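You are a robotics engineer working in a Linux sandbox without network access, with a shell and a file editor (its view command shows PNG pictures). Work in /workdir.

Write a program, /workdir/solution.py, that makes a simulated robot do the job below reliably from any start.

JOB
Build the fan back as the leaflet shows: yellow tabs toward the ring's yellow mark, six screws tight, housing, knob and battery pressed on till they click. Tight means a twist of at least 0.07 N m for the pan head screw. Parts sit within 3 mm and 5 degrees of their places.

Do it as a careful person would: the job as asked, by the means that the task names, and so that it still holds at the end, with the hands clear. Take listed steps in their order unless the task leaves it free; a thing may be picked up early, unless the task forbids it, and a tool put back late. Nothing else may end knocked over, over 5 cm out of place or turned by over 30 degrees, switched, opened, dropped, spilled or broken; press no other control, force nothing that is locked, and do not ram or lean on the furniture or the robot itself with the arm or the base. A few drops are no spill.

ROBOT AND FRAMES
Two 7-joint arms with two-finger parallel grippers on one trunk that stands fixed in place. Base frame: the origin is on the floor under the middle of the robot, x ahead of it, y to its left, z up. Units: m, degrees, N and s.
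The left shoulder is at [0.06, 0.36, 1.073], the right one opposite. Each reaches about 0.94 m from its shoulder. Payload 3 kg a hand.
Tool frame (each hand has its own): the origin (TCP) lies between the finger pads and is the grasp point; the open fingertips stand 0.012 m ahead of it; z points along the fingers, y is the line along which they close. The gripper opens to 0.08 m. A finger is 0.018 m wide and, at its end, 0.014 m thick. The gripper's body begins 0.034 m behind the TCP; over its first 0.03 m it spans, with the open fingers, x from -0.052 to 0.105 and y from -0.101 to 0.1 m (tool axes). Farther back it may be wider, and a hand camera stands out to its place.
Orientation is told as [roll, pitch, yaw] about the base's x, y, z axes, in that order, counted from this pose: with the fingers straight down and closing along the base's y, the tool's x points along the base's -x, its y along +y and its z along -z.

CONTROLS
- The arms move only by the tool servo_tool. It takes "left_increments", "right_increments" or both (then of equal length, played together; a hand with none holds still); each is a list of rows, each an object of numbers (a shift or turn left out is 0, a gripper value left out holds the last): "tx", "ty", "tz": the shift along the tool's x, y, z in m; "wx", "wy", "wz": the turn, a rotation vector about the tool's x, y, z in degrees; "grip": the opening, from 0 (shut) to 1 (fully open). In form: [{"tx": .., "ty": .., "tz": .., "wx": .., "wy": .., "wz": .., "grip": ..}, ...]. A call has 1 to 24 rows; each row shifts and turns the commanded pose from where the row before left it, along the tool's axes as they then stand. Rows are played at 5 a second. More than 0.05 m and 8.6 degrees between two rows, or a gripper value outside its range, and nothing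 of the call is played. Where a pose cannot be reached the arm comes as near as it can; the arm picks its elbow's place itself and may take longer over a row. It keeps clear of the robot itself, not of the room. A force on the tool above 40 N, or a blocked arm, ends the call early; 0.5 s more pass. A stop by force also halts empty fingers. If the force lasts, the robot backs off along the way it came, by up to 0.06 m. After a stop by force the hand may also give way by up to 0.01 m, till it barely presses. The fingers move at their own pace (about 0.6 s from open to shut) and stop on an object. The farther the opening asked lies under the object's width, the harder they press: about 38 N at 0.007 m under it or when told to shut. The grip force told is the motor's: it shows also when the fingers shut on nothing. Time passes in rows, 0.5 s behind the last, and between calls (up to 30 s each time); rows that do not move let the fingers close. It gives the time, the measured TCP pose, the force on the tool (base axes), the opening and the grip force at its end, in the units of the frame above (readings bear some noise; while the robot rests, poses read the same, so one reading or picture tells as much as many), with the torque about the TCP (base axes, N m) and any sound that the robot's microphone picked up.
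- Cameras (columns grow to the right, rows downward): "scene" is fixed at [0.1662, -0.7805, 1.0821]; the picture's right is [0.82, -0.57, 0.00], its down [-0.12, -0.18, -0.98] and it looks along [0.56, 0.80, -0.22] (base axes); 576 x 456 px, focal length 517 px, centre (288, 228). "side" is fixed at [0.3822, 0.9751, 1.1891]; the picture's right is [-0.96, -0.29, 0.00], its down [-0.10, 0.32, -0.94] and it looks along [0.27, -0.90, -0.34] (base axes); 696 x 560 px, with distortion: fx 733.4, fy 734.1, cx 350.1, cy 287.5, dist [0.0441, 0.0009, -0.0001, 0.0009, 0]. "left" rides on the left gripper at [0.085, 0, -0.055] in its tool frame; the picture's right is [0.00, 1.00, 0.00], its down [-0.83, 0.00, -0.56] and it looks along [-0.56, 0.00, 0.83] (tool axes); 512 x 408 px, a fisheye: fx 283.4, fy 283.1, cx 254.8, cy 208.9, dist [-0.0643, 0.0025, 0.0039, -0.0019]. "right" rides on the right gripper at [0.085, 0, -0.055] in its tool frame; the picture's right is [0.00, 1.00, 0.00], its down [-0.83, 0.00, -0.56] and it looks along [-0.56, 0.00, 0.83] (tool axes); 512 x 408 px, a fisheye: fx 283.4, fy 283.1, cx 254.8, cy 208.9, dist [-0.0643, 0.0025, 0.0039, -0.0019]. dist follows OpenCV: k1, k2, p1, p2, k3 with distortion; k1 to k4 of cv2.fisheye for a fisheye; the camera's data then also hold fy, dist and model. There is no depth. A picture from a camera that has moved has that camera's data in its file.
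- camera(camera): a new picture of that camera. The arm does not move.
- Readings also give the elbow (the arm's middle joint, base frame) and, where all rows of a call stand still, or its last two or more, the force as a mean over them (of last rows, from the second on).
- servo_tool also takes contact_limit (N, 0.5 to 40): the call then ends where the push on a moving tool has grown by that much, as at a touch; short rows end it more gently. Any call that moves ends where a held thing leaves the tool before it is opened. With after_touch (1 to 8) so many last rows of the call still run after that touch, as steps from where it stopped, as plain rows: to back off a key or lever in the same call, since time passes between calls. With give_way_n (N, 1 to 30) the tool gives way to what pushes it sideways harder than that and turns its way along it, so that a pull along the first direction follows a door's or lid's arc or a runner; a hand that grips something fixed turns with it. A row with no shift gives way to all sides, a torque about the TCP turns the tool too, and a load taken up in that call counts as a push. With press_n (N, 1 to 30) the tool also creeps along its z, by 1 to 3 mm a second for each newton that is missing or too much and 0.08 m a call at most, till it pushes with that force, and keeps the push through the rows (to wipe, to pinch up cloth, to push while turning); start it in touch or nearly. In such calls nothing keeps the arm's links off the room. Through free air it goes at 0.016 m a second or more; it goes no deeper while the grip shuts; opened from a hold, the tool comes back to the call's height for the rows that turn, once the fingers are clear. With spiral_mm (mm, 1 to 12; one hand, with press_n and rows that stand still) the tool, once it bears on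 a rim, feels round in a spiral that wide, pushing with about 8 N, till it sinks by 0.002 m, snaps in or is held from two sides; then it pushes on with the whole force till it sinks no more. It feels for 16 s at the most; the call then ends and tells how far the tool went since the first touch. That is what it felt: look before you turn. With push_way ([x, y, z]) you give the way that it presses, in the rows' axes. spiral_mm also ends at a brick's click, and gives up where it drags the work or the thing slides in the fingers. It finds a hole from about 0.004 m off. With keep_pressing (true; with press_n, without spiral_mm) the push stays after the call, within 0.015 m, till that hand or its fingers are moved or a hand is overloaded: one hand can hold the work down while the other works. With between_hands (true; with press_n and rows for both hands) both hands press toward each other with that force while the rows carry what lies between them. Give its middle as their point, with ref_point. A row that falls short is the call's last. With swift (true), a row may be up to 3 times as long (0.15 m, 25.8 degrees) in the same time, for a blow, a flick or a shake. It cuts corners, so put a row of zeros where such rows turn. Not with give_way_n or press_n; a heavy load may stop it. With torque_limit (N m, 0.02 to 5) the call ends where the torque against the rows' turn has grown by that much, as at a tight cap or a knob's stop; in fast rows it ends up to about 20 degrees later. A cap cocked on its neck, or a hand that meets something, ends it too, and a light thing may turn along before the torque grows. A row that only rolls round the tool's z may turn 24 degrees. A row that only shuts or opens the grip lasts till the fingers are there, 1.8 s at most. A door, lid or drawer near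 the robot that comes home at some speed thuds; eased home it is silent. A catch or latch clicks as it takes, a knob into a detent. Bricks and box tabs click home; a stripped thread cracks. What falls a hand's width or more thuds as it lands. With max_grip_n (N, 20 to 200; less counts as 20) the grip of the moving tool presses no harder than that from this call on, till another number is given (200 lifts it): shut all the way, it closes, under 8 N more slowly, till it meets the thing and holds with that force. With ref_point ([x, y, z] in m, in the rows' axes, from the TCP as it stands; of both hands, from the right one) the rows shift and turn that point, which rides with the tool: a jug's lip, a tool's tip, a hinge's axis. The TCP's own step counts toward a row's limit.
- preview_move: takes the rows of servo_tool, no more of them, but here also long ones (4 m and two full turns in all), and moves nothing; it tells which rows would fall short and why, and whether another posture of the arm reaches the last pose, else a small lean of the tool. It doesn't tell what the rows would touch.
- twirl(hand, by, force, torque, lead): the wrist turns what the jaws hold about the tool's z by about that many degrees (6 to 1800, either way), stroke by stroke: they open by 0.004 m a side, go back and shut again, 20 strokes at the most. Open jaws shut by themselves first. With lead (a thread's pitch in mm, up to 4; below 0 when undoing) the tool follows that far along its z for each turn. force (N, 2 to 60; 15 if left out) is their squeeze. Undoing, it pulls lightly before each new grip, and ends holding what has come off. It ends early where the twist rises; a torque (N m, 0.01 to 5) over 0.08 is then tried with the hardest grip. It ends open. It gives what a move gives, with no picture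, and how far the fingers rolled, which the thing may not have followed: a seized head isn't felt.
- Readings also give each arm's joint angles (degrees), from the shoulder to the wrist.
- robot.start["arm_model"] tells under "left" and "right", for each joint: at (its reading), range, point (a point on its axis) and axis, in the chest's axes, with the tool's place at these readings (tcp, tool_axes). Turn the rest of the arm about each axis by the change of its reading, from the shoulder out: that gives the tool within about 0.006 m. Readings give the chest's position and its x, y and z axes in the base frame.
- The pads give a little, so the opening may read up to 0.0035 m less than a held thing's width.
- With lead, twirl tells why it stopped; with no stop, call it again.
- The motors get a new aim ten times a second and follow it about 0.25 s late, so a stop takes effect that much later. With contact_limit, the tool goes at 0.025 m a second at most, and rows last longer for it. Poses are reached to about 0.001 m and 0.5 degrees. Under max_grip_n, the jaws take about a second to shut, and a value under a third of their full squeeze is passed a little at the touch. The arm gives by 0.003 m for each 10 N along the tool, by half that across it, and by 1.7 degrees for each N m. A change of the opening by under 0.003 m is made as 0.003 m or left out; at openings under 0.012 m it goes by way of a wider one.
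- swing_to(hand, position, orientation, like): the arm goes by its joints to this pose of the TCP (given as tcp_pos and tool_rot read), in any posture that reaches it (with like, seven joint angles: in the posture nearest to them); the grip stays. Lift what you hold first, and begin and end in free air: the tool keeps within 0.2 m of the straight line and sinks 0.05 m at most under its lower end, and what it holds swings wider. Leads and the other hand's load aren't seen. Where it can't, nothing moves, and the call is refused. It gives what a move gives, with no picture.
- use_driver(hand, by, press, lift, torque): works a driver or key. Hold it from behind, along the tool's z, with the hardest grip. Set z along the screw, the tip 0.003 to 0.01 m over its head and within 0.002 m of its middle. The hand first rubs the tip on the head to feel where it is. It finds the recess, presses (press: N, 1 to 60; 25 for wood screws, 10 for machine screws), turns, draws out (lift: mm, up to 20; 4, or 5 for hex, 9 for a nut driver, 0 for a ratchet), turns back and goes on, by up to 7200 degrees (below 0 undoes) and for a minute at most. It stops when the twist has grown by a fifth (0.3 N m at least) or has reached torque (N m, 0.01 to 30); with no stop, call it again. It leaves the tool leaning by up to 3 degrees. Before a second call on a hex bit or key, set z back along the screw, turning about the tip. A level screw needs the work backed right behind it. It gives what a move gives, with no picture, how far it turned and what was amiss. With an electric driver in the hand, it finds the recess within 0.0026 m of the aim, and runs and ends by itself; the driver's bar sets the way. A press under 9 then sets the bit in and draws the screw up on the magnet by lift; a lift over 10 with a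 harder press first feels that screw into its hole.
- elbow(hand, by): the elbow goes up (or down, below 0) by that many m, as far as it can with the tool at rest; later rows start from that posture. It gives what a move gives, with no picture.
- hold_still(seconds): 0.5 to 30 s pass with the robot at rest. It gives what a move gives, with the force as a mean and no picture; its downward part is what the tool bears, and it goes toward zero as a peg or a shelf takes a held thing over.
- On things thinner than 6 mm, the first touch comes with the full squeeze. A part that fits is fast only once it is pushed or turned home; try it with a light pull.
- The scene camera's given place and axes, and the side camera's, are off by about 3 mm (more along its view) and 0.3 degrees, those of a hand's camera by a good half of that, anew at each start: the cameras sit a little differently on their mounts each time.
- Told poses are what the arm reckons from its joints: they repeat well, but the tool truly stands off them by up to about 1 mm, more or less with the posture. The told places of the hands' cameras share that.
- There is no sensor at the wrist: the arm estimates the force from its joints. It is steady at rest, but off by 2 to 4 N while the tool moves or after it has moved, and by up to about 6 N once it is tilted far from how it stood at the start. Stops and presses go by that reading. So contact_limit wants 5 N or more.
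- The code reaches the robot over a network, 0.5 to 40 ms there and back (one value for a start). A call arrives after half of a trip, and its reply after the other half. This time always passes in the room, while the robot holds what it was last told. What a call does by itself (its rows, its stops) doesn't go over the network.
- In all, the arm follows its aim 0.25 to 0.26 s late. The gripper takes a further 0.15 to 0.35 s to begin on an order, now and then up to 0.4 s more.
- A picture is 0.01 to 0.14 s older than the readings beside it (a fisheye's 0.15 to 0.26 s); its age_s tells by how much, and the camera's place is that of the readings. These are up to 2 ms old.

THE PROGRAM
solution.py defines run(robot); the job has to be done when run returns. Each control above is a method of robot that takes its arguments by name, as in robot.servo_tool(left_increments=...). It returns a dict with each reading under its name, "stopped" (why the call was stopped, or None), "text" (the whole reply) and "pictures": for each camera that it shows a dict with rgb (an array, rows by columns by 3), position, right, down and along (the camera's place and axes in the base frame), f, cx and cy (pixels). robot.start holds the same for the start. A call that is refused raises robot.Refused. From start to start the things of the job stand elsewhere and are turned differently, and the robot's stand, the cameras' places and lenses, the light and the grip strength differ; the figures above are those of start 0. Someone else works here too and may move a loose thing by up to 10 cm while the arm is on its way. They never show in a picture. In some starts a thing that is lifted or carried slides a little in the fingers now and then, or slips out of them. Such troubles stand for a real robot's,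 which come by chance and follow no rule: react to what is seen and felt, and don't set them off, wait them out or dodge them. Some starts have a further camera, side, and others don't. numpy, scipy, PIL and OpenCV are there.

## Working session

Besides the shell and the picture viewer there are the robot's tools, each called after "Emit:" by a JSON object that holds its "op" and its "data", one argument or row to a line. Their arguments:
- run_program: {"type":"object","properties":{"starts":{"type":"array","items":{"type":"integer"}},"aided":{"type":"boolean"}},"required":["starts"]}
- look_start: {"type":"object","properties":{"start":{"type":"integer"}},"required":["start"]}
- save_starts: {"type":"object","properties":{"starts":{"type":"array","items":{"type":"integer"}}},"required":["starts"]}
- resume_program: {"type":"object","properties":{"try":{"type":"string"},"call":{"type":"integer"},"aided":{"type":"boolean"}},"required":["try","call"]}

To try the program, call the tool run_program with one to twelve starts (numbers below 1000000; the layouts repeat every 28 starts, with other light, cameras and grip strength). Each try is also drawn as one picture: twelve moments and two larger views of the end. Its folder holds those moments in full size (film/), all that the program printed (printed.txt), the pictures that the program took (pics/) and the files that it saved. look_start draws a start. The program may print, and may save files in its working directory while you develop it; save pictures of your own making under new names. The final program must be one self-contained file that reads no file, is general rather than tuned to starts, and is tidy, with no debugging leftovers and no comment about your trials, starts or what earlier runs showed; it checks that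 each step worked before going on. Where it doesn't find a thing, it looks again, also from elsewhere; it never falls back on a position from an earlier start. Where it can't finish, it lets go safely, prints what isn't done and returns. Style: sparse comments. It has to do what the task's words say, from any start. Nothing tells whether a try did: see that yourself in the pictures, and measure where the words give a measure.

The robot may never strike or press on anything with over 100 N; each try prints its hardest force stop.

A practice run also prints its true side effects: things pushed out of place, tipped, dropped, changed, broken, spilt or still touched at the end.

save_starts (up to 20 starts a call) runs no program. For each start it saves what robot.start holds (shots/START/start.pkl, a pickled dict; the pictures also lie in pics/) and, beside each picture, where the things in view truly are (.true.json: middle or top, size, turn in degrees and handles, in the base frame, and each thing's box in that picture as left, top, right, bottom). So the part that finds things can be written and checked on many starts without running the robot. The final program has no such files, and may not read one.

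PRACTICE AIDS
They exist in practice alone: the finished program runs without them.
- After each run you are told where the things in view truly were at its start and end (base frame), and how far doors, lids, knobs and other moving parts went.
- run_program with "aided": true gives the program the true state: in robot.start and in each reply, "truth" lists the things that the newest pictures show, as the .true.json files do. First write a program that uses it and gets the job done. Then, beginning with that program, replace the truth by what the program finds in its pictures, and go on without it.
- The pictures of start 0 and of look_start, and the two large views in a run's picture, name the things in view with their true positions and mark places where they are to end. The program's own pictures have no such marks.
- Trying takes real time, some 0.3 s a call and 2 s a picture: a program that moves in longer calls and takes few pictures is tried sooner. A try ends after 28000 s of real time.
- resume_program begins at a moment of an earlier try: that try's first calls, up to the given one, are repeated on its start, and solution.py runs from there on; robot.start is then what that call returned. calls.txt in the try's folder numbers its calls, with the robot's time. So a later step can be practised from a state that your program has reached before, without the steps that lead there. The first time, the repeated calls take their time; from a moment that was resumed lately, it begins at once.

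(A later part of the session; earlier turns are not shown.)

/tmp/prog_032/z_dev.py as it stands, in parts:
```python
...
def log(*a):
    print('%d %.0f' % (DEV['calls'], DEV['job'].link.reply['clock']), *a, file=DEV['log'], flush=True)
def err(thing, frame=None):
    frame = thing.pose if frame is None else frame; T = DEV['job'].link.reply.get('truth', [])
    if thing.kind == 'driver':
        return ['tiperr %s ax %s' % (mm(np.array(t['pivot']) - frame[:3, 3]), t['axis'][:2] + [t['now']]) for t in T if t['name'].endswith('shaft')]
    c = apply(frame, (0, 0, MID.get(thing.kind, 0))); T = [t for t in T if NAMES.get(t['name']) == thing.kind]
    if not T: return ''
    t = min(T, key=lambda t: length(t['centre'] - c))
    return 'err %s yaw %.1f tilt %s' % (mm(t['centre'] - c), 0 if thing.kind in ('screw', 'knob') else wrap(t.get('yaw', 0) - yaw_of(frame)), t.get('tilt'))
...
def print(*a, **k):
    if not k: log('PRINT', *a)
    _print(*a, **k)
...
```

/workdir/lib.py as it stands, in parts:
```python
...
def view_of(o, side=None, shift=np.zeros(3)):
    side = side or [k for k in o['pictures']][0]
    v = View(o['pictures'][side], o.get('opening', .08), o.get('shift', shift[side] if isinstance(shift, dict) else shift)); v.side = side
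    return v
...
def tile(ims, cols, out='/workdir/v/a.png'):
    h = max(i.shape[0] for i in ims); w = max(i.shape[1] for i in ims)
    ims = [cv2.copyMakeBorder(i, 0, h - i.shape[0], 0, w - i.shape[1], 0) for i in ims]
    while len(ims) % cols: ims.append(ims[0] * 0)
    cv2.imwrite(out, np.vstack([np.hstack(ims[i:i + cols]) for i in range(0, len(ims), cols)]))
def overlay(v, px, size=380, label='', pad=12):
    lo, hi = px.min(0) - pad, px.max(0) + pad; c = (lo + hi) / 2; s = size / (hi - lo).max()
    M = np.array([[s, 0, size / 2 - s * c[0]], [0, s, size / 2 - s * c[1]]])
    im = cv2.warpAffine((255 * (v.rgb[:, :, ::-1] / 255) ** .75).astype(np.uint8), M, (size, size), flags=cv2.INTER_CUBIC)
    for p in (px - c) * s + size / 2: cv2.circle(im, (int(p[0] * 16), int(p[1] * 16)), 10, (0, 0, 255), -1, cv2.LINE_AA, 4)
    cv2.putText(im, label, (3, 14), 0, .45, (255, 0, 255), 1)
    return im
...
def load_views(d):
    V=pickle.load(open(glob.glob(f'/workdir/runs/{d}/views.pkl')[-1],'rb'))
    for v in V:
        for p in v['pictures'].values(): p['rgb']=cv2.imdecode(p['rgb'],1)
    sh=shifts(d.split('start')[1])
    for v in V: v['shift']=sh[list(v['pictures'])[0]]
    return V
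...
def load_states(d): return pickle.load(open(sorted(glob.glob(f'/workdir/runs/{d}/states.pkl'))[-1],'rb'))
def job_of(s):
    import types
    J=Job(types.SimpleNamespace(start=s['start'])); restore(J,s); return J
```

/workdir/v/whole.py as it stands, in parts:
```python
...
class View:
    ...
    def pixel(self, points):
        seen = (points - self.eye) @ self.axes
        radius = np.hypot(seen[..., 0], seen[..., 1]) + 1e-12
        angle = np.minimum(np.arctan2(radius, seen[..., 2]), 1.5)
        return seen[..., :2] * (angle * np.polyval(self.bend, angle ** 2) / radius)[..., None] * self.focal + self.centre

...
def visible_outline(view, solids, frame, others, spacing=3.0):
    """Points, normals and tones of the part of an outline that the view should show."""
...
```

```bash
cd /workdir && ls runs | tail -14; for s in 3 16; do echo == $s; ./lgs 033_start$s | tail -3 | cut -c1-2600; done; W=3000 ./lgs 033_start3 | tail -1
```

```text
032_start13
032_start14
032_start2
032_start21
032_start3
033_start12
033_start16
033_start19
033_start21
033_start3
033_start4
033_start6
033_start9
034_start19
== 3
580 tighten ((0.0919 .0919 .0065),) | plan driver [881.1 -333.4 756] right 0 direct [0 -30 0] | see stand v65 .73 [.1 -.1 0] -.1 | gripped w 42 z .4 [-.2 .9 -.4] ax [-.02 0 -5021.4] | brought [-.1 .2 15.9] F [0 0 -2] w 42 [.2 -.4 -.4] ax [-.02 0 -5021.4] [0 -30 0] | see driver v66 .82 [-2.5 .4 0] 0 [3.2 -.8 -.5] ax [-.02 0 -5021.4] | see guard v66 .82 [1.9 .3 0] 0 err [-.8 -.7 0] yaw -.7 | dab [.2 3.2 4.4] True | dab [.5 .2 2.4] True | ! heard: click | driven [.7 .7 -2.6] F [2 -1 12] [-.28 .49 .52] w 41.9 [-.5 -1.2 .1] ax [-.02 .01 -7582.1] | twist -.05 | lift .01 -2.0 | lift -.22 -3.0 | lift -.06 -4.0 | lift -.1 -3.0 | lift -.25 -3.0 | lift -.02 -4.0 | see guard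 v67 .68 [-1.1 -.7 0] 0 err [-1.4 -1.8 0] yaw -.7
620 tighten ((-.0919 .0919 .0065),) | brought [.6 -.2 16] F [1 -1 -1] w 42 [-.2 -.6 .5] ax [-.02 0 -7582.1] [0 -30 0] | see driver v68 .78 [-2.8 -.9 0] 0 [2.6 .2 .5] ax [-.02 0 -7582.1] | see guard v68 .81 [-2.1 -.4 0] 0 err [.7 -1.4 0] yaw -.7 | dab [.1 3.4 4.6] True | dab [-.2 -.9 5 ] True | dab [.1 1.3 4.8] True | dab [1.6 -.1 5.1] True | dab [-3 .6 2.3] True | ! heard: click | driven [3.3 1 -3] F [2 0 11] [-.25 .16 .49] w 41.9 [-2.8 -1.4 .5] ax [-.03 .01 -10279] | twist -.33 | twist -.05 | lift -.09 -4.0 | lift .25 -7.0 | lift -.07 -3.0 | lift -.13 -3.0 | lift -.05 -4.0 | lift -.17 -3.0 | see guard v69 .69 [-4.8 -.7 0] 0 err [.2 -.7 0] yaw -.7 | twist -.17 | lift -.28 -1.0 | lift -.16 -2.0 | lift -.13 -3.0 | lift -.11 -.0 | lift -.03 .0 | lift -.25 -2.0 | see guard v70 .66 [-5 -.6 0] 0 err [.4 -.7 0] yaw -.7 | twist -.16 | lift -.09 -2.0 | lift -.28 -2.0 | lift -.2 -3.0 | lift -.12 -2.0 | lift -.13 -4.0 | lift -.13 -3.0 | see guard v71 .70 [-5 -.6 0] 0 err [.4 -.8 0] yaw -.7 | twist -.16 | lift .08 -3.0 | lift -.23 -3.0 | lift -.04 -2.0 | lift -.09 -2.0 | lift -.3 -1.0 | lift -.0

== 16
406 tighten ((0.0919 -.0919 .0065),) | plan driver [830.5 -232.1 756] right 0 direct [0 -30 0] | see stand v45 .73 [-.1 -1.1 0] -.3 | gripped w 42 z .1 [-.5 -.3 -.1] ax [-.01 0 0] | brought [.3 .3 16] F [1 2 -2] w 42 [.3 .2 .5] ax [-.01 0 0] [0 -30 0] | see driver v46 .78 [-2.2 -.2 0] 0 [1.6 .5 .4] ax [-.01 0 0] | see guard v46 .70 [-.8 -1.7 0] 0 err [.3 .4 0] yaw -.5 | dab [.5 3.4 4.8] True | dab [-.4 1.2 2.7] True | ! heard: click | driven [.9 .4 -2.6] F [-1 0 11] [.01 -.01 .61] w 42 [-1.5 .7 .1] ax [-.01 0 -2547.6] | twist .05 | lift -.08 -4.0 | lift -.07 -4.0 | lift -.19 -5.0 | lift -.01 -5.0 | lift -.07 -4.0 | lift -.21 -4.0 | see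 guard v47 .73 [-.5 -1.1 0] 0 err [-.1 .1 0] yaw -.5
443 tighten ((-.0919 -.0919 .0065),) | brought [.6 -.1 15.7] F [0 1 -2] w 42 [-.9 1.2 -.2] ax [-.01 0 -2547.6] [0 -30 0] | see driver v48 .80 [-4 1.1 0] 0 [2.5 .1 .4] ax [-.01 0 -2547.6] | see guard v48 .47 [5.6 -3.8 0] 0 err [-5.7 3.9 0] yaw -.5 | dab [-.5 2.8 4.4] True | dab [1.8 -.9 -.4] True | dab [-3.7 4.1 2.3] True | ! heard: click | driven [.4 .2 -2.6] F [-1 -1 12] [-.13 -.12 .72] w 42 [-5.3 4.7 .1] ax [-.01 0 -5022.6] | twist .14 | lift .09 -.0 | lift .21 -7.0 | lift .08 -3.0 | lift .06 -3.0 | lift .12 -6.0 | lift .04 -5.0 | see guard v49 .60 [-4.1 5 0] 0 err [-.9 -.3 0] yaw -.5 | twist .0 | lift .02 -4.0 | lift .05 -3.0 | lift .1 -4.0 | lift .08 -4.0 | lift .03 -3.0 | lift -.05 -4.0 | see guard v50 .63 [-4.3 4.8 0] 0 err [-.8 -.1 0] yaw -.5 | twist .08 | lift .02 -5.0 | lift .03 -4.0 | lift .01 -3.0 | lift .01 -4.0 | lift -.05 -5.0 | lift -.08 -5.0 | see guard v51 .65 [-4.1 4.5 0] 0 err [-.9 .2 0] yaw -.5 | twist .01 | lift .06 -4.0 | lift .03 -4.0 | lift .05 -4.0 | lift -.08 -2.0 | lift -.01 -4.0 | lift 0 -5.0 | see guard v52 .67 [-4.2 4.9 0] 0 err [-.8 -.2 0] yaw -.5 | PRI
```

```bash
cd /workdir && cat ev.py lib.py
```

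```text
"""ev.py RUN view... : crops of update events with overlay"""
from lib import *
def crop(d,nums,size=320,pad=40):
    V=load_views(d); S=load_states(d); ims=[]
    for e in S['events']:
        if e['view'] in nums and e['what']=='update':
            J=job_of(e); t=J.all_but()[e['index']]; v=view_of(V[e['view']]); f=e['frame'] if e['frame'] is not None else t.pose
            p=visible_outline(v,t.solids,f,[])[0]
            if not len(p): p=apply(f,t.solids[0].points)
            ims.append(overlay(v,v.pixel(p[::2]),size,'v%d %s %.2f'%(e['view'],v.side,e['score']),pad))
    return ims
if __name__=='__main__':
    ims=[]
    for a in sys.argv[1:]:
        d,n=a.split(':'); ims+=crop(d,[int(x) for x in n.split(',')])
    tile(ims,min(4,len(ims)))
import glob, pickle, time, sys
_src = ''.join(open(f).read() for f in sorted(glob.glob('/workdir/prog/[a-y]_*.py')))
open('/workdir/v/whole.py', 'w').write(_src)
exec(compile(_src, '/workdir/v/whole.py', 'exec'))
def view_of(o, side=None, shift=np.zeros(3)):
    side = side or [k for k in o['pictures']][0]
    v = View(o['pictures'][side], o.get('opening', .08), o.get('shift', shift[side] if isinstance(shift, dict) else shift)); v.side = side
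    return v
NAMES = {'control housing': 'housing', 'domed wire guard': 'guard', 'electric cross screwdriver': 'driver', 'pan head screw': 'screw', 'ribbed speed knob': 'knob', 'short carry handle': 'handle', 'small battery': 'battery', 'rim ring': 'ring'}
def truths(P):
    d = {}
    for o in P:
        for t in o['truth']:
            if t['name'] in NAMES: d[(t['name'], tuple(t['centre']))] = t
    out = {}
    for t in d.values(): out.setdefault(NAMES[t['name']], []).append(t)
    return out
SURVEYS = sorted(glob.glob('/workdir/runs/0[12][09]_*/survey.pkl'))
def tile(ims, cols, out='/workdir/v/a.png'):
    h = max(i.shape[0] for i in ims); w = max(i.shape[1] for i in ims)
    ims = [cv2.copyMakeBorder(i, 0, h - i.shape[0], 0, w - i.shape[1], 0) for i in ims]
    while len(ims) % cols: ims.append(ims[0] * 0)
    cv2.imwrite(out, np.vstack([np.hstack(ims[i:i + cols]) for i in range(0, len(ims), cols)]))
def overlay(v, px, size=380, label='', pad=12):
    lo, hi = px.min(0) - pad, px.max(0) + pad; c = (lo + hi) / 2; s = size / (hi - lo).max()
    M = np.array([[s, 0, size / 2 - s * c[0]], [0, s, size / 2 - s * c[1]]])
    im = cv2.warpAffine((255 * (v.rgb[:, :, ::-1] / 255) ** .75).astype(np.uint8), M, (size, size), flags=cv2.INTER_CUBIC)
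    for p in (px - c) * s + size / 2: cv2.circle(im, (int(p[0] * 16), int(p[1] * 16)), 10, (0, 0, 255), -1, cv2.LINE_AA, 4)
    cv2.putText(im, label, (3, 14), 0, .45, (255, 0, 255), 1)
    return im
NOTES = []
def note(*a): NOTES.append(a)

exec(''.join(open('/workdir/prog/z_dev.py').read().split('def restore')[1].split('def note')[0].join(['def restore',''])))
def load_views(d):
    V=pickle.load(open(glob.glob(f'/workdir/runs/{d}/views.pkl')[-1],'rb'))
    for v in V:
        for p in v['pictures'].values(): p['rgb']=cv2.imdecode(p['rgb'],1)
    sh=shifts(d.split('start')[1])
    for v in V: v['shift']=sh[list(v['pictures'])[0]]
    return V
@lru_cache
def shifts(n):
    for f in sorted(glob.glob(f'/workdir/runs/*_start{n}/log.txt')):
        if 'find_ring' in open(f).read(300):
            V=pickle.load(open(f.replace('log.txt','views.pkl'),'rb'))[:4]
            for v in V:
                for p in v['pictures'].values(): p['rgb']=cv2.imdecode(p['rgb'],1)
            return {list(v['pictures'])[0]:lens_shift(view_of({**v,'shift':np.zeros(3)})) for v in V}
def load_states(d): return pickle.load(open(sorted(glob.glob(f'/workdir/runs/{d}/states.pkl'))[-1],'rb'))
def job_of(s):
    import types
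    J=Job(types.SimpleNamespace(start=s['start'])); restore(J,s); return J
```

```bash
cd /workdir && ./lg 033_start12 | grep -v " lift \| twist \| dab " | awk '/STEP tighten/{f=1} f' | head -70 | cut -c1-140
```

```text
505 STEP tighten ((0.0919 -.0919 .0065),)
505 plan driver [879.4 -284.8 756] right .1 direct [0 -30 0]
510 see stand v49 .73 [.2 0 0] 0 
518 gripped w 42 z .5 [-1.1 1.3 -.5] ax [-.01 0 0]
529 brought [-.3 -.6 15.9] F [0 1 -1] w 42 [-2.4 1.2 -.4] ax [0 0 0] [0 -30 0]
531 see driver v50 .74 [-7.3 -1.2 .2] 0 [4.8 2.5 -1.2] ax [0 0 0] 
531 see driver v50 .74 [-7.3 -1.2 .2] 0 [4.8 2.5 -1.2] ax [0 0 0] 
531 see guard v50 .71 [.1 -1.3 0] 0 err [-.2 2.5 0] yaw -.3 
549 ! heard: click
549 driven [1 .4 -1.8] F [-2 1 10] [-.48 -.05 .29] w 41.8 [-1.7 2.4 -.7] ax [-.04 .01 -2555.2] 
559 see guard v51 .71 [-1.2 .1 0] 0 err [0 2 0] yaw -.3 
559 STEP tighten ((-.0919 -.0919 .0065),)
567 brought [1.3 .2 15.7] F [-2 2 -3] w 42 [-1.9 3.3 -.2] ax [-.04 0 -2555.2] [0 -33 0]
569 see driver v52 .75 [-8.9 .8 -.2] 0 [7.1 2.6 -.7] ax [-.04 0 -2555.2] 
569 see driver v52 .75 [-8.9 .8 -.2] 0 [7.1 2.6 -.7] ax [-.04 0 -2555.2] 
569 see guard v52 .78 [1.9 .2 0] 0 err [-1.9 1.7 0] yaw -.3 
587 ! heard: click
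587 driven [0 .2 -2.3] F [-4 1 11] [-.69 .17 .27] w 41.8 [-.5 2 -.2] ax [-.06 0 -5088.2] 
597 see guard v53 .66 [-.3 0 0] 0 err [-1.6 1.5 0] yaw -.3 
597 STEP return_driver ()
607 brought [.3 -.8 67.5] F [-2 2 -2] w 42 [.1 1.7 .5] ax [-.05 0 -5088.2] [0 -34 0]
608 sunk [.8 -.5 50.2] F [-1 2 0] w 42 [.6 2.3 -.2] ax [-.05 0 -5088.2] 
609 sunk [1 .1 23.1] F [0 1 0] w 42 [.3 1.7 -.1] ax [-.05 0 -5088.2] 
616 brought [-.6 .4 68] F [-2 1 -2] w 42 [.9 1.5 0] ax [-.05 0 -5088.2] [0 -34 0]
617 sunk [-1.9 .4 54] F [0 2 1] w 42 [1.3 2.4 0] ax [-.06 0 -5088.2] 
618 sunk [-3.4 1.1 53.4] F [-2 2 -3] w 42 [3.8 1.7 .6] ax [-.06 0 -5117.8] 
628 brought [-.1 .2 68] F [-1 1 -3] w 42 [3.5 1.6 0] ax [-.06 0 -5117.8] [0 -34 0]
629 sunk [-.5 -1.8 59.1] F [-2 2 -2] w 42 [2.9 1.6 -.1] ax [-.06 0 -5117.8] 
638 brought [.5 .3 68.3] F [-2 1 -2] w 42 [2.8 2.6 -.3] ax [-.06 0 -5117.8] [0 -34 -1]
639 sunk [-.2 2.5 59.2] F [-4 1 -2] w 42 [2.5 2.3 -.2] ax [-.06 0 -5117.8] 
649 brought [1 .1 67.9] F [-2 2 -2] w 42 [2.3 1.7 .1] ax [-.06 0 -5117.8] [0 -34 0]
650 sunk [3.5 -.5 63.9] F [-2 2 0] w 42 [2.9 2.3 .1] ax [-.06 0 -5136.7] 
660 brought [.9 .6 67.8] F [-1 1 -2] w 42 [2.5 2.3 .2] ax [-.06 0 -5136.7] [0 -34 0]
661 sunk [-2.2 -.6 49.8] F [0 4 0] w 42 [2.5 2.5 .2] ax [-.06 -.01 -5136.7] 
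662 sunk [-1.7 .1 35.4] F [0 3 -1] w 42 [3.1 1.8 .6] ax [-.06 -.01 -5136.7] 
666 brought [.1 .1 67.5] F [-2 2 0] w 42 [2.3 1.8 .5] ax [-.06 0 -5136.7] [0 -33 0]
667 sunk [-2.6 1 49.7] F [-1 0 0] w 42 [3 1.8 .3] ax [-.06 .01 -5136.7] 
668 sunk [-1.5 .6 30.9] F [1 1 -1] w 42 [2.9 2.2 .1] ax [-.07 .01 -5136.7] 
678 brought [-.2 1.2 68] F [-2 1 -3] w 42 [3.5 1.7 0] ax [-.06 0 -5136.7] [0 -34 0]
679 sunk [2.3 -2.2 64.1] F [-2 2 -1] w 42 [3.1 2.1 -.1] ax [-.06 0 -5136.7] 
684 brought [-.1 .6 68.3] F [-2 2 1] w 42 [3.4 2.3 -.3] ax [-.06 0 -5136.7] [0 -34 0]
685 sunk [2.3 3.2 64] F [-2 2 1] w 42 [3.1 1.7 0] ax [-.06 0 -5166.6] 
689 brought [.4 .4 68] F [-1 2 -1] w 42 [2.9 1.5 0] ax [-.06 0 -5166.6] [0 -34 0]
690 sunk [-3.5 .1 54.2] F [0 1 4] w 42 [2.9 1.8 -.2] ax [-.07 0 -5184.5] 
694 brought [.5 .3 68.2] F [-2 2 -2] w 42 [3.8 1.6 -.2] ax [-.06 0 -5205.2] [0 -34 0]
695 sunk [.1 -5.6 63.9] F [-2 2 -1] w 42 [3.3 1.5 .1] ax [-.06 0 -5232] 
702 brought [.6 .3 68] F [-2 3 -1] w 42 [3.7 1.6 0] ax [-.06 0 -5232] [0 -34 0]
703 sunk [.1 6.4 63.9] F [-3 2 0] w 42 [3.3 1.5 .1] ax [-.06 0 -5254.3] 
712 brought [-1 1.1 68] F [-2 2 -2] w 42 [3.4 1.8 0] ax [-.06 0 -5254.3] [0 -33 0]
713 sunk [5.7 1 64] F [-2 1 -1] w 42 [3.7 1.9 0] ax [-.06 0 -5274.5] 
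717 brought [.2 .1 68.2] F [-1 1 0] w 42 [3.2 1.8 -.2] ax [-.06 0 -5274.5] [0 -33 0]
718 sunk [-3.5 -.6 53.3] F [1 2 0] w 42 [3.8 2.5 -.3] ax [-.07 -.01 -5289.5] 
719 sunk [-2.8 -.3 31.5] F [2 4 -6] w 42 [4.2 2.2 .5] ax [-.08 -.01 -5289.5] 
729 brought [-.2 .9 67.4] F [-2 2 -2] w 42 [5.6 1.9 -.4] ax [-.07 -.01 -5289.5] [0 -34 0]
730 sunk [-5.8 1.1 49.6] F [0 0 -1] w 42 [6.1 1.8 .4] ax [-.08 .01 -5289.5] 
731 sunk [-4.7 1 36.5] F [0 0 -1] w 42 [6 1.9 .5] ax [-.08 .01 -5289.5] 
741 brought [.1 .5 68.3] F [-2 0 -2] w 42 [6.3 2.3 -.3] ax [-.08 0 -5289.5] [0 -34 0]
742 sunk [-2.9 -6.3 64] F [-2 -1 0] w 42 [6.3 2.1 0] ax [-.08 0 -5309] 
746 brought [.6 -.1 67.9] F [-2 1 0] w 42 [6.8 2 .1] ax [-.08 0 -5309] [0 -34 0]
747 sunk [-3.3 5.8 64.1] F [-2 1 0] w 42 [6.6 2 -.1] ax [-.08 0 -5327.8] 
754 brought [-.2 .5 68.1] F [0 1 -1] w 42 [6.5 1.3 -.1] ax [-.08 0 -5327.8] [0 -34 0]
755 sunk [2.2 -6.4 64.1] F [-1 0 -1] w 42 [6.2 2.2 -.1] ax [-.08 0 -5374.6] 
761 brought [-.3 .2 67.6] F [-2 2 0] w 42 [5.7 2.6 .4] ax [-.08 0 -5374.6] [0 -34 0]
762 sunk [2.4 6.2 64] F [-2 3 1] w 42 [6 1.6 0] ax [-.07 0 -5396.2] 
766 brought [.3 0 67.8] F [-1 3 0] w 42 [6.1 1.8 .2] ax [-.08 0 -5396.2] [0 -34 0]
767 sunk [6.6 -2.8 64.1] F [-1 2 0] w 42 [5.8 1.6 -.1] ax [-.07 0 -5433.7] 
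771 brought [.2 -.5 68.3] F [-2 2 0] w 42 [6.2 2.3 -.3] ax [-.07 0 -5433.7] [0 -34 0]
772 sunk [5.5 2.6 63.9] F [-2 2 0] w 42 [6.9 2.2 .1] ax [-.07 0 -5457.7] 
782 brought [.2 -1.7 67.7] F [0 1 -2] w 42 [6.1 1.5 .3] ax [-.08 .01 -5457.7] [0 -34 0]
783 sunk [-6.4 -7 63.8] F [0 1 0] w 42 [6.7 1.8 .2] ax [-.08 0 -5474.2] 
```

```bash
cd /workdir && export OMP_NUM_THREADS=1 OPENBLAS_NUM_THREADS=1 && cat > t20.py <<'E'
from lib import *
ims=[]
for d,n in [('033_start12',50),('033_start3',66),('033_start16',48)]:
    V=load_views(d); S=load_states(d)
    e=[e for e in S['events'] if e['view']==n][0]
    J=job_of(e); t=J['driver']; v=view_of(V[n])
    T=[x for x in V[n]['truth'] if x['name'].endswith('shaft')][0]
    p=visible_outline(v,t.solids,t.pose,[])[0]
    ims.append(overlay(v,v.pixel(p),380,'nominal',60))
    tip=np.array(T['pivot']); 
    q=np.array([tip+np.array(T['axis'])*k*np.sign(T['axis'][2]) for k in (0,.01,.02,.03)])
    ims.append(overlay(v,v.pixel(q),380,'true tip',25))
    p=visible_outline(v,t.solids,e['frame'],[])[0]
    ims.append(overlay(v,v.pixel(p),380,'fit',60))
tile(ims,3)
E
python t20.py; grep -h "see driver" runs/03[23]*/log.txt | sed -E 's/.*see driver v[0-9]+ //; s/ax.*//' | awk '{print}' | sed "s/\['tiperr//; s/, / /g" | paste - - - | head -30
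```

```text
0.78 [-1.2 0.2 0.0] -0.0  [0.8 2.0 -0.6] 	0.82 [-3.2 -1.4 0.0] 0.0  [1.5 1.6 -0.2] 	0.79 [-2.4 0.3 0.0] -0.0  [1.0 1.6 0.5] 
0.80 [-2.1 0.1 -0.0] -0.0  [2.1 1.6 -0.6] 	0.83 [0.7 -0.5 0.0] 0.0  [-1.0 2.4 0.6] 	0.82 [-2.3 -0.8 -0.0] 0.0  [0.2 1.2 0.5] 
0.81 [-2.8 -0.4 0.0] 0.0  [3.2 -0.2 -0.3] 	0.81 [-3.9 1.5 -0.0] -0.0  [1.4 -0.8 0.2] 	0.84 [-0.4 0.9 0.0] -0.0  [0.1 -0.6 0.1] 
0.82 [-2.6 -0.8 0.1] -0.0  [1.8 0.3 0.1] 	0.80 [-2.8 0.2 0.1] -0.0  [0.8 -0.1 0.1] 	0.80 [-4.8 0.0 0.2] 0.0  [3.5 -0.1 -0.2] 
0.79 [-3.2 0.4 0.0] -0.0  [2.8 0.8 0.5] 	0.79 [-4.4 -1.5 0.2] -0.0  [4.4 0.5 -0.3] 	0.80 [-1.8 0.8 0.1] 0.0  [2.1 0.0 0.3] 
0.75 [-3.7 -0.7 0.2] 0.0  [2.6 1.1 -0.8] 	0.82 [-0.3 0.1 0.0] -0.0  [-0.4 0.6 -0.6] 	0.81 [-4.1 -0.8 0.1] -0.0  [3.0 0.6 0.0] 
0.85 [-1.5 -0.7 0.0] -0.0  [1.6 1.2 -0.6] 	0.82 [-4.2 1.5 0.1] 0.0  [1.9 0.2 -0.1] 	0.78 [-5.6 -0.8 0.3] -0.0  [3.9 0.7 -0.5] 
0.78 [-5.6 -0.8 0.3] -0.0  [3.9 0.7 -0.5] 	0.83 [-5.4 -0.9 0.0] -0.0  [3.1 2.0 -0.8] 	0.83 [-5.4 -0.9 0.0] -0.0  [3.1 2.0 -0.8] 
0.74 [-7.3 -1.2 0.2] -0.0  [4.8 2.5 -1.2] 	0.74 [-7.3 -1.2 0.2] -0.0  [4.8 2.5 -1.2] 	0.75 [-8.9 0.8 -0.2] -0.0  [7.1 2.6 -0.7] 
0.75 [-8.9 0.8 -0.2] -0.0  [7.1 2.6 -0.7] 	0.78 [-2.2 -0.2 0.0] 0.0  [1.6 0.5 0.4] 	0.80 [-4.0 1.1 0.0] -0.0  [2.5 0.1 0.4] 
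0.76 [-5.3 -1.9 0.2] -0.0  [3.0 0.4 -0.9] 	0.76 [-5.3 -1.9 0.2] -0.0  [3.0 0.4 -0.9] 	0.78 [-6.5 0.9 -0.0] 0.0  [2.9 -0.1 -0.6] 
0.78 [-6.5 0.9 -0.0] 0.0  [2.9 -0.1 -0.6] 	0.72 [-3.0 -4.4 0.0] 0.0  [0.6 2.0 -0.7] 	0.72 [-3.0 -4.4 0.0] 0.0  [0.6 2.0 -0.7] 
0.73 [-3.1 -1.8 0.0] 0.0  [0.8 2.2 -0.0] 	0.79 [-0.9 0.3 0.0] -0.0  [1.2 -0.2 -0.4] 	0.83 [-4.5 -0.9 0.0] -0.0  [1.4 0.7 -0.1] 
0.80 [-2.5 0.3 0.1] 0.0  [1.0 1.1 0.2] 	0.79 [-2.5 0.5 0.1] 0.0  [1.4 -0.2 -0.5] 	0.79 [-2.1 -1.4 0.1] -0.0  [0.6 1.4 -0.5] 
0.75 [-4.9 -0.8 0.3] 0.0  [3.6 1.3 0.2] 	0.81 [0.1 -0.2 -0.0] 0.0  [0.2 0.5 0.5] 	0.78 [-1.5 -0.3 -0.0] -0.0  [1.6 0.4 -0.2] 
0.78 [-3.4 -0.5 0.0] -0.0  [2.2 1.1 -0.7] 	0.80 [-3.1 -1.8 0.0] -0.0  [2.8 1.8 -0.1] 	0.77 [-0.4 -0.2 0.0] 0.0  [1.6 0.3 -0.1] 
0.78 [-0.7 -1.2 0.0] -0.0  [1.0 1.3 -0.3] 	0.83 [-1.5 -0.6 0.0] -0.0  [0.9 0.7 0.4] 	0.81 [-3.9 -0.5 0.0] 0.0  [1.3 0.0 0.1] 
0.82 [-2.5 0.4 0.0] 0.0  [3.2 -0.8 -0.5] 	0.78 [-2.8 -0.9 -0.0] 0.0  [2.6 0.2 0.5] 	0.81 [-1.2 0.6 0.0] 0.0  [0.4 0.4 0.2] 
0.79 [-3.4 0.9 0.0] -0.0  [1.1 -0.5 -0.4] 	0.84 [0.2 -0.1 0.0] 0.0  [-0.6 0.4 0.4] 	0.82 [-1.7 1.0 -0.0] 0.0  [0.4 -0.8 0.5] 
0.82 [-2.3 1.1 0.0] 0.0  [2.0 -1.1 -0.2] 	0.82 [-2.9 -1.3 0.0] 0.0  [1.2 0.2 -0.0] 	0.83 [-3.2 0.1 0.1] 0.0  [2.2 -0.3 -0.2] 
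0.82 [-3.9 -0.9 0.2] -0.0  [2.2 0.6 0.2] 		
```

View /workdir/v/a.png

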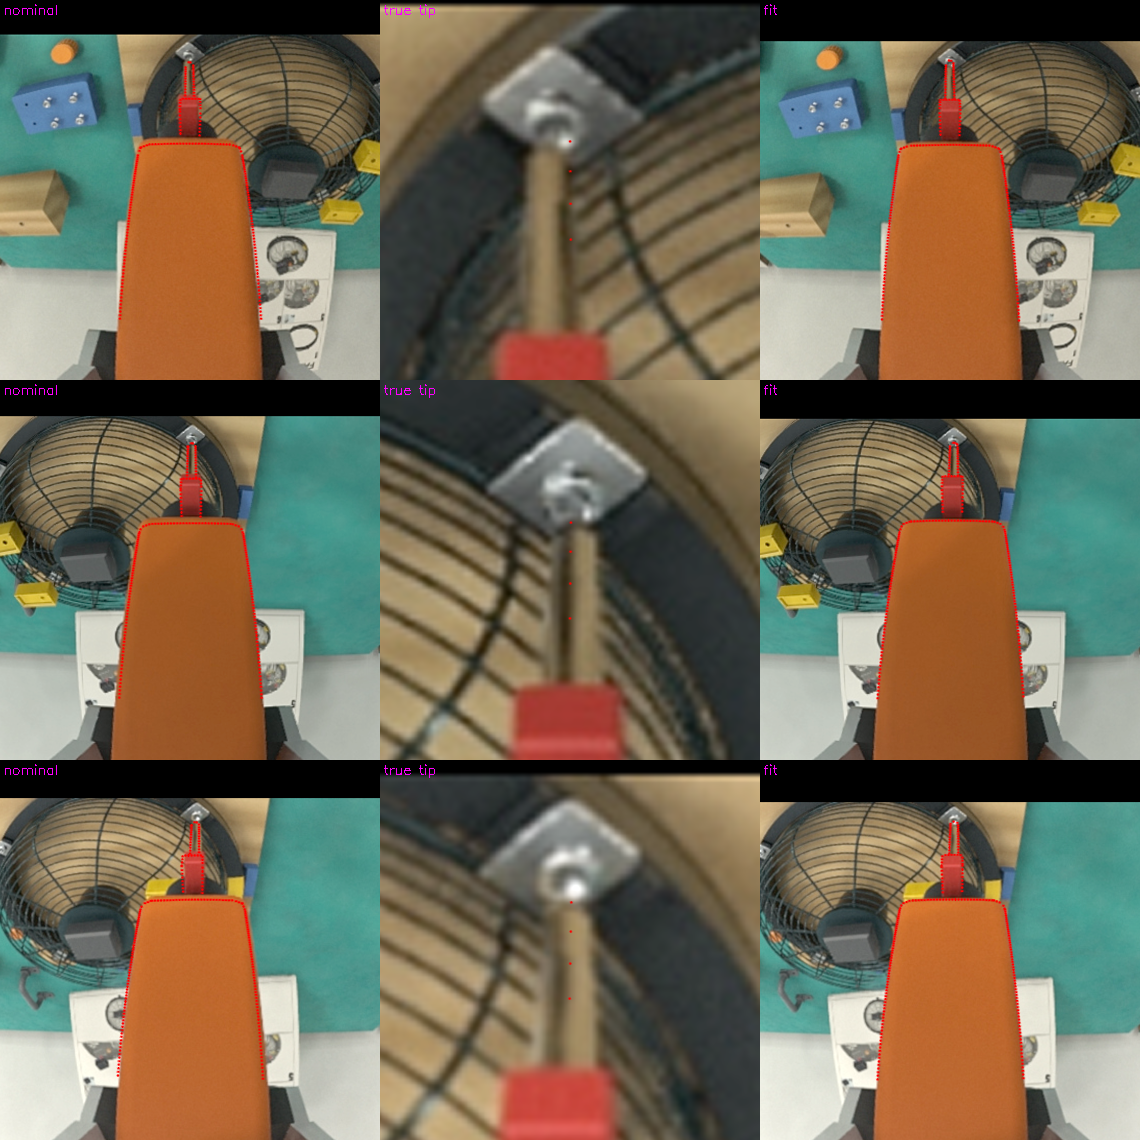

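```bash
cd /workdir && cat > t21.py <<'E'
import re,glob,sys,numpy as np
for f in sorted(sum([glob.glob(f'runs/{p}/log.txt') for p in sys.argv[1:]],[])):
    kind=g=None; out=[]
    for l in open(f):
        m=re.search(r' plan (\D+?) \[',l)
        if m: kind=m.group(1)
        m=re.search(r'(gripped|brought).*? err \[(.*?)\] yaw (\S+) tilt (\S+)',l)
        if m:
            e=np.array(eval(m.group(2))); 
            if m.group(1)=='gripped': g=(e,m.group(3),m.group(4))
            elif np.linalg.norm(e)>3 or abs(float(m.group(3)))>3: out.append(f"{l.split()[0]} {kind[:8]} {g[0].round().astype(int)}>{e.round().astype(int)} y{m.group(3)} t{m.group(4)}")
        if 'PRINT' in l and ('left the tool' in l or 'slipped' in l): out.append(f"{l.split()[0]} OUT {kind}")
    print(f.split('/')[1],'; '.join(out))
E
python t21.py '03[23]_*' | sed 's/  */ /g'
```

```text
032_start11 291 lying sc [ 1 -4 -1]>[-4 2 0] y0.0 t79
032_start13 165 lying sc [-2 5 0]>[-4 1 0] y0.0 t79; 650 handle [-3 0 0]>[-3 0 0] y0.1 t0
032_start14 61 OUT lying screw; 134 OUT lying screw; 180 lying sc [4 2 1]>[-1 -4 1] y0.0 t81; 231 lying sc [-4 -2 -3]>[ 3 0 -3] y0.0 t72
032_start2 225 lying sc [ 6 -1 1]>[-6 3 0] y0.0 t79
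032_start21 281 inverted [ -7 -11 1]>[-9 0 10] y0.0 t138
032_start3 124 OUT lying screw; 378 lying sc [ 6 4 -1]>[0 7 0] y0.0 t80
033_start12 212 lying sc [-3 1 1]>[2 2 1] y0.0 t80; 271 lying sc [ 6 -3 2]>[-5 4 1] y0.0 t83; 295 lying sc [ 3 -3 2]>[ 2 -4 1] y0.0 t80
033_start16 138 lying sc [ 5 2 -1]>[-2 5 -1] y0.0 t79; 190 lying sc [-6 1 0]>[-2 6 0] y0.0 t80
033_start19 65 lying sc [-1 6 1]>[-6 -1 0] y0.0 t79; 119 lying sc [ 2 -7 0]>[ 6 -1 0] y0.0 t80; 229 lying sc [-9 0 -1]>[-8 0 -2] y0.0 t84; 280 lying sc [ 2 2 -1]>[ 3 -1 -1] y0.0 t78; 334 lying sc [-4 -2 -1]>[ 4 1 -2] y0.0 t77; 397 handle [ 1 -2 1]>[-1 -2 2] y-0.8 t5; 498 lying sc [ 3 0 -1]>[-1 -3 0] y0.0 t80; 653 lying sc [-4 -5 -2]>[ 0 7 -1] y0.0 t80; 729 lying sc [-4 -3 0]>[-2 4 -1] y0.0 t80
033_start21 123 lying sc [ 3 1 -2]>[-3 0 -1] y0.0 t79; 177 lying sc [ 0 -3 -2]>[ 0 -3 -2] y0.0 t78; 231 lying sc [ 0 -4 1]>[-5 -1 0] y0.0 t79; 287 inverted [12 11 0]>[-13 0 11] y0.0 t141; 340 handle [ 0 -3 5]>[0 2 6] y-0.1 t13; 737 lying sc [-6 -3 0]>[-4 5 0] y0.0 t88; 743 lying sc [-6 -3 0]>[-1 7 -1] y0.0 t88
033_start3 269 lying sc [-4 2 -2]>[-1 4 -2] y0.0 t79; 576 standing [1 2 2]>[0 2 2] y0.0 t6
033_start4 99 lying sc [ 3 0 -1]>[-2 3 -1] y0.0 t79; 208 lying sc [-2 3 0]>[ 4 -1 1] y0.0 t82; 259 OUT lying screw; 305 lying sc [-4 -1 0]>[1 4 0] y0.0 t79; 414 guard [ 0 -1 0]>[ 0 -1 -7] y-0.2 t1; 424 guard [ 0 -1 0]>[ 1 0 -5] y0.0 t0
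033_start6 119 OUT lying screw; 211 OUT lying screw; 313 lying sc [-2 4 0]>[ 3 -4 0] y0.0 t79; 363 lying sc [ 3 -6 0]>[ 6 -2 -2] y0.0 t80; 524 OUT standing screw; 931 lying sc [-2 -3 0]>[ 2 -3 -1] y0.0 t79; 1242 OUT knob
033_start9 65 lying sc [-2 -2 0]>[-4 2 0] y0.0 t78; 129 lying sc [ 1 9 -1]>[-9 1 0] y0.0 t80; 215 OUT lying screw; 259 lying sc [ 3 1 -1]>[-3 3 -2] y0.0 t79; 279 OUT lying screw; 323 OUT lying screw; 374 lying sc [-2 6 0]>[5 1 0] y0.0 t80
```

```bash
cd /workdir && ./lg 033_start4 | grep -v " lift \| twist \| dab " | awk '/STEP mount/{f=1} f' | head -40 | cut -c1-140; echo ...;  ./lg 033_start4 | grep -n -A12 "plan guard" | tail -14 | cut -c1-140
```

```text
391 STEP mount ('guard',)
396 see ring v48 .73 [-.5 -.9 0] .1 err [.2 1.1 0] 
396 plan guard [803.2 403 750] left 0 direct [0 0 -16]
399 see guard v49 .63 [.1 -.7 0] -.2 err [.7 .7 0] yaw -.4 
405 gripped w 35.8 z .5 err [-.3 -.7 -.5] yaw -.7 
410 see ring v50 .44 [-.3 1.1 0] 1.2 err [.5 -.1 0] yaw -1.2 
414 brought [-.4 .1 12.4] F [1 -2 -2] w 35.8 err [.1 -1.1 -7.4] yaw -.2 tilt 1 [0 0 -89]
415 sunk [.6 0 7.7] F [-1 0 -2] w 35.8 err [.1 -.2 -7.7] yaw -.9 
416 felt [-1 1.5 5.3] F [2 -3 2] w 35.8 err [-.6 -1.3 -5.3] yaw -.6 
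417 sunk [-1.1 1.7 5.3] F [3 -4 -2] w 35.8 err [-.5 -1.5 -5.3] yaw -.5 
417 PRINT mount: the guard does not sit down
424 brought [-.1 -.2 5.3] F [2 -3 5] w 35.8 err [.8 .4 -5.3] [0 0 0]
425 sunk [-1.2 .3 5.4] F [2 -1 -1] w 35.8 err [.9 -.1 -5.4] 
453 STEP mount ('guard',)
453 route via 1
458 see ring v59 .73 [-2.1 -1 0] -1.2 err [.6 1 0] 
458 plan guard [789.5 390.2 750] left 0 direct [0 0 0]
461 see guard v60 .65 [.6 -.7 0] -.2 err [-.1 .5 0] yaw .2 
470 gripped w 35.8 z .6 err [-.1 -.5 -.6] 
475 see ring v61 .42 [-.3 1.1 0] .6 err [.9 -.2 0] yaw -.6 
481 brought [-.1 .1 12.2] F [0 -1 -5] w 35.8 err [0 -.3 -.2] yaw -.2 [0 0 -90]
482 sunk [1 -.1 .3] F [1 0 0] w 35.8 err [-.1 -.1 -.3] yaw -.2 
489 see guard v62 .63 [-.1 -1.9 0] -.7 err [0 1.7 0] yaw .1 
489 STEP present ([(0.0919 .0919 .0065) (0.0919 -.0919 .0065) (-.0919 .0919 .0065) (-.0919 -.0919 .0065)],)
489 reach [[inf inf inf inf inf] [1.6 inf 4.6 inf inf] [inf inf inf inf inf] [inf inf 5.8 inf inf]] [inf .7 inf .7]
489 STEP seat_screw ((-.0919 -.0919 .0065) (0.0919 -.0919 .0065))
489 plan standing screw [760.7 -165.2 762] right 1.7 direct [0 0 45]
493 see block v63 .57 [0 -.5 0] 0 
493 see screw v63 .97 [0 0 0] .1 err [-.7 .7 0] [.84 .79 .79 .97]
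499 gripped w 7.7 z .1 err [-1.2 .5 -.1] tilt 6
504 see guard v64 .83 [1.9 1.5 0] 0 err [-1.9 .2 0] yaw .1 
507 brought [-.1 -.1 9] F [-2 -2 0] w 7.7 err [-.7 .1 .5] tilt 6 [0 0 45]
508 sunk [-.1 -.2 2.7] F [-1 -1 1] w 7.7 err [-.7 .2 -.2] tilt 6 
509 sunk [-.2 -.2 -1.3] F [-1 2 2] w 8 err [-.5 -.8 -.2] tilt 1 
511 plan standing screw [711.8 8.1 783.5] left 3.4 direct [0 -15 45]
511 route via 1
514 route via 1
518 see guard v65 .68 [-.5 -1.1 0] -.2 err [.6 1.3 0] yaw .3 
526 gripped w 7.7 z .2 err [.7 .2 -.7] 
531 see guard v66 .85 [-.1 -.1 0] 0 err [.8 .3 0] yaw .3 
...
--
198:658 plan guard [804.1 98.2 785] left .6 direct [0 0 0]
199-658 route via 1
200-665 see guard v74 .67 [-.6 0 0] -.2 err [.5 .8 0] yaw .5 
201-671 gripped w 43.8 z 1 err [.4 .4 -1] yaw .4 
202-677 brought [-.2 -.1 22.3] F [-1 0 -7] w 43.8 err [0 0 -1.3] yaw .2 [0 0 180]
203-678 sunk [-1.3 .3 10] F [-1 1 -5] w 43.8 err [-2.3 -.3 -1] yaw -.1 tilt 4 
204-679 felt [-2.9 1.2 10.4] F [-11 3 -1] w 43.8 err [-2.5 -.1 -1.4] yaw -.5 tilt 4 
205-680 sunk [-2.9 .8 10.4] F [-6 1 -4] w 43.8 err [-2.5 .3 -1.4] yaw .4 tilt 4 
206-680 PRINT present: the guard does not sit down
207-688 brought [-.5 .1 21.8] F [0 -2 -8] w 43.8 err [-2.6 -.1 -.8] tilt 4 [0 0 180]
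208-689 sunk [-.3 .4 10.1] F [-1 -1 -6] w 43.8 err [-1.9 -.4 -1.1] yaw -.1 tilt 4 
209-690 felt [-5.2 2.5 10.2] F [-2 0 -3] w 43.8 err [-3.1 -.5 -1.2] yaw .1 tilt 4 
210-691 sunk [-4.7 2.4 10.2] F [0 0 -5] w 43.8 err [-2.5 -.4 -1.2] yaw -.4 tilt 4 
```

```bash
cd /workdir && ./lg 033_start21 | grep -v " lift \| twist " | awk '/STEP mount \(.handle/{f=1} f' | head -75 | cut -c1-130 | awk '/ dab /{printf "%s", $3" "$4" "$5" "; next} {print}'
```

```text
665 STEP mount ('handle',)
665 plan handle [477 -116.5 750] right 0 direct [0 0 0]
670 see handle v66 .68 [-.6 .4 0] -.1 err [-.4 .1 0] yaw -.1 
677 gripped w 12 z -.2 err [.2 -.1 .2] yaw -.1 
682 see guard v67 .54 [.7 .6 0] .4 err [-1.1 -.1 0] yaw -.1 
687 brought [-.4 -.3 11.7] F [1 0 1] w 12 err [-.6 .2 .3] yaw -.1 tilt 1 [0 0 -180]
688 sunk [.1 0 -.2] F [1 0 4] w 12 err [-.1 .9 .2] 
695 see handle v68 .64 [-2.1 1 0] .7 err [2.2 -.2 0] yaw -.8 
695 STEP present ([(-.07 -.045 .0723) (-.07 .045 .0723)],)
695 reach [[.7 3.4 3.4] [.7 3.4 3.4]] [0 0]
695 STEP seat_screw ((-.07 -.045 .0723) None)
695 plan standing screw [590.8 -165.3 762] right .7 direct [0 0 0]
698 see block v69 .71 [-.9 -.5 0] 0 
698 see screw v69 .97 [0 0 0] -.1 err [.1 .8 0] [.83 .83 .83 .97]
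704 gripped w 7.8 z .3 err [.2 .3 1.7] tilt 5
709 see guard v70 .74 [-1.2 1.5 0] 0 err [.1 -1.6 0] yaw -.1 
712 brought [-.5 -.1 9.5] F [2 0 0] w 7.8 err [-.2 .5 2.2] tilt 5 [0 0 75]
713 sunk [0 .5 5.4] F [2 -1 4] w 7.8 err [-.8 .9 2.3] tilt 5 
714 felt [2 -6.1 .2] F [0 0 5] w 7.8 err [.3 4.6 6.5] tilt 35 
715 sunk [2 -6.1 .2] F [-1 -1 7] w 7.8 err [.3 4.6 6.5] tilt 35 
717 STEP seat_screw ((-.07 .045 .0723) None)
717 plan lying screw [758.8 -148.8 751.8] right 8 detour [0 45 114]
719 swung off [-3 0 8 1 -7 -1 2] 1.0
723 see screw v71 .92 [-1 1.3 0] -5.4 err [-.6 -.1 -.5] tilt 80 [.92 .81 .92]
732 gripped w 3.1 z .7 err [-6.4 -3.1 -.5] tilt 87
737 brought [-.2 0 7.9] F [1 -1 1] w 3.1 err [-4.2 5.1 -.4] tilt 88 [0 45 30]
738 sunk [-.4 .4 7.2] F [1 -1 3] w 3.1 err [-5.1 5.8 -.7] tilt 88 
738 PRINT seat_screw: the screw does not reach the mat
743 brought [-.1 .2 3.8] F [2 -1 2] w 3.1 err [-1.4 6.6 -1.1] tilt 88 [0 20 0]
744 sunk [-.4 -.2 -9.2] F [2 0 2] w 3.1 err [-1.1 7 -1.1] tilt 88 
775 STEP seat_screw ((-.07 .045 .0723) None)
775 plan lying screw [446.5 -120.3 751.8] right .2 direct [0 45 -89]
780 see screw v80 .97 [-.6 .5 0] -1.8 err [.3 .6 -.5] tilt 80 [.97 .78 .71]
789 gripped w 7.8 z -.3 err [.2 1.2 .8] tilt 80
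792 halving
796 see block v81 .78 [.3 -.1 0] 0 
800 brought [.1 -.3 5.4] F [0 2 1] w 7.8 err [-.4 .3 -.9] tilt 1 [0 -34 40]
801 sunk [.4 -.3 4.4] F [0 1 1] w 7.8 err [-.7 .3 -.9] tilt 1 
802 felt [.6 1.7 -1.2] F [0 0 2] w 7.8 err [-.9 -.6 -.3] tilt 2 
803 sunk [.8 1.7 -1.2] F [0 1 1] w 7.8 err [-1 -.6 -.3] tilt 2 
810 see block v82 .76 [.1 -.2 0] 0 
810 see screw v82 .94 [0 0 0] 139.8 err [-.4 1.3 0] [.85 .79 .75 .94]
810 plan standing screw [560.4 -166.3 762] right .7 direct [0 0 0]
813 see block v83 .71 [-.4 .5 0] .1 
813 see screw v83 .97 [0 0 0] -.1 err [0 .8 0] [.85 .8 .81 .97]
818 gripped w 8.1 z .2 err [-.3 .4 -.2] 
823 see guard v84 .71 [1.6 1.6 0] 0 err [-1.4 -2.2 0] yaw -.1 
827 brought [-.1 .2 9.4] F [2 -1 2] w 8.1 err [-.2 .6 .3] [0 0 90]
828 sunk [.2 .6 7.3] F [1 0 2] w 8.1 err [-.5 .2 .4] 
829 felt [1.3 -2.5 -2.8] F [0 0 0] w 7.8 err [-.7 -1.7 1.5] tilt 15 
830 sunk [1.2 -2.7 -1.9] F [0 0 -1] w 7.8 err [-.6 -2.5 1.6] tilt 15 
832 STEP tighten ((-.07 -.045 .0723),)
832 plan driver [730.5 -233 756] right 0 direct [0 -30 0]
837 see stand v85 .73 [0 0 0] .1 
844 gripped w 42.1 z -.1 [-.4 -.2 .1] ax [.01 0 -10074.9]
849 brought [-.2 -.2 16.1] F [0 0 -3] w 42.1 [-1.1 .1 .6] ax [.01 0 -10074.9] [0 -30 0]
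851 see driver v86 .79 [-2.1 -1.4 .1] 0 [.6 1.4 -.5] ax [.01 0 -10074.9] 
851 see guard v86 .45 [.5 -4.3 0] 0 err [-.9 1.1 0] yaw -.1 
[.1 3.4 -2.7] [.3 -2.5 -3.3] [-3.9 .1 -3.5] [5.5 .4 -3.3] [-4.9 -6.3 -3 [1.3 -3.6 -4.3] [-4.9 7 -3.9] [.8 2.6 -4 [4.6 6.7 -3.7] [7 -6.1 -3.2] [-4.8 .3 -3.8] [-.1 -9.6 -3.3] [-9.2 -1.9 -3.1] [.1 9.6 -4 [5.4 -.1 -4.5] [-8.8 4.6 -4.6] [10.5 3.6 -4.4] 
```

```bash
cd /workdir && cat > t22.py <<'E'
import re,glob,sys,numpy as np
R={}
for f in sorted(sum([glob.glob(f'runs/{p}/log.txt') for p in sys.argv[1:]],[])):
    L=open(f).read().split('\n'); step=None
    for i,l in enumerate(L):
        if 'STEP' in l: step=l
        m=re.search(r'brought \[(.*?)\]',l)
        if m and ('see block' in L[i-1] or 'see guard' in L[i-1] and 'seat_screw' in step) and 'sunk' in L[i+1]:
            k='block' if 'see block' in L[i-1] else 'handle' if '0.0723' in step else 'ring'
            g=lambda l:(np.array(eval(re.search(r'\[(.*?)\]',l).group(1))),(re.search(r'tilt (\d+)',l) or [0,0])[1])
            p,t0=g(L[i+1]); fe=[x for x in L[i+2:i+4] if ' felt' in x]
            if fe:
                q,t1=g(fe[0]); R.setdefault(k,[]).append((round(float(np.linalg.norm((q-p)[:2])),1),round(float(np.linalg.norm(q[:2])),1),int(t0),int(t1),round(float(p[2]),1)))
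            else: R.setdefault(k,[]).append((0,0,0,0,round(float(p[2]),1)))
for k,v in R.items():
    print(k,len(v),'direct',sum(x[0]==0 for x in v),'z',sorted(x[4] for x in v if x[0]==0)[::3])
    print(' travel',sorted(x[0] for x in v if x[0]))
    print(' tilt after',sorted(x[3] for x in v if x[0]))
    print(' first z',sorted(x[4] for x in v if x[0])[::2])
E
python t22.py '03[123]_*' | sed 's/, / /g'
```

```text
handle 13 direct 3 z [2.8]
 travel [0.8 1.1 2.1 2.1 2.7 3.1 3.3 5.3 6.6 6.9]
 tilt after [0 0 0 1 2 11 13 15 20 35]
 first z [4.5 7.1 7.6 7.7 8.1]
block 83 direct 29 z [-0.9 -0.3 -0.2 -0.1 -0.0 0.0 0.3 0.3 0.5 0.7]
 travel [0.5 0.5 0.6 0.7 0.7 0.7 0.9 1.0 1.0 1.0 1.2 1.3 1.4 1.4 1.4 1.5 1.5 1.5 1.5 1.5 1.6 1.6 1.6 1.8 1.8 1.8 1.8 1.9 1.9 1.9 2.0 2.0 2.1 2.2 2.2 2.2 2.2 2.2 2.2 2.2 2.2 2.2 2.3 2.3 2.4 2.5 2.6 2.6 2.7 2.8 2.9 3.0 3.5 5.5]
 tilt after [1 1 2 2 2 2 2 2 2 2 2 3 3 3 3 3 3 3 4 4 4 4 4 4 5 5 5 5 5 6 6 6 6 7 7 7 7 8 8 9 9 9 9 9 9 9 9 10 10 10 10 10 11 25]
 first z [2.2 2.6 2.9 3.2 3.3 3.3 3.3 3.5 3.5 3.6 3.6 3.6 3.7 3.8 3.9 4.0 4.0 4.1 4.1 4.2 4.3 4.4 4.4 4.6 4.6 4.7 4.9]
ring 44 direct 24 z [2.2 3.0 3.3 3.4 3.6 3.7 4.0 4.3]
 travel [0.2 0.4 0.8 0.9 0.9 1.1 1.3 1.3 1.3 1.6 1.6 1.8 1.9 1.9 2.1 2.2 2.5 2.6 3.0 3.1]
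 tilt after [0 0 0 0 0 0 0 0 0 0 0 0 0 0 0 0 0 0 2 11]
 first z [4.6 4.8 4.9 5.3 5.3 5.5 5.8 6.0 8.1 8.4]
```

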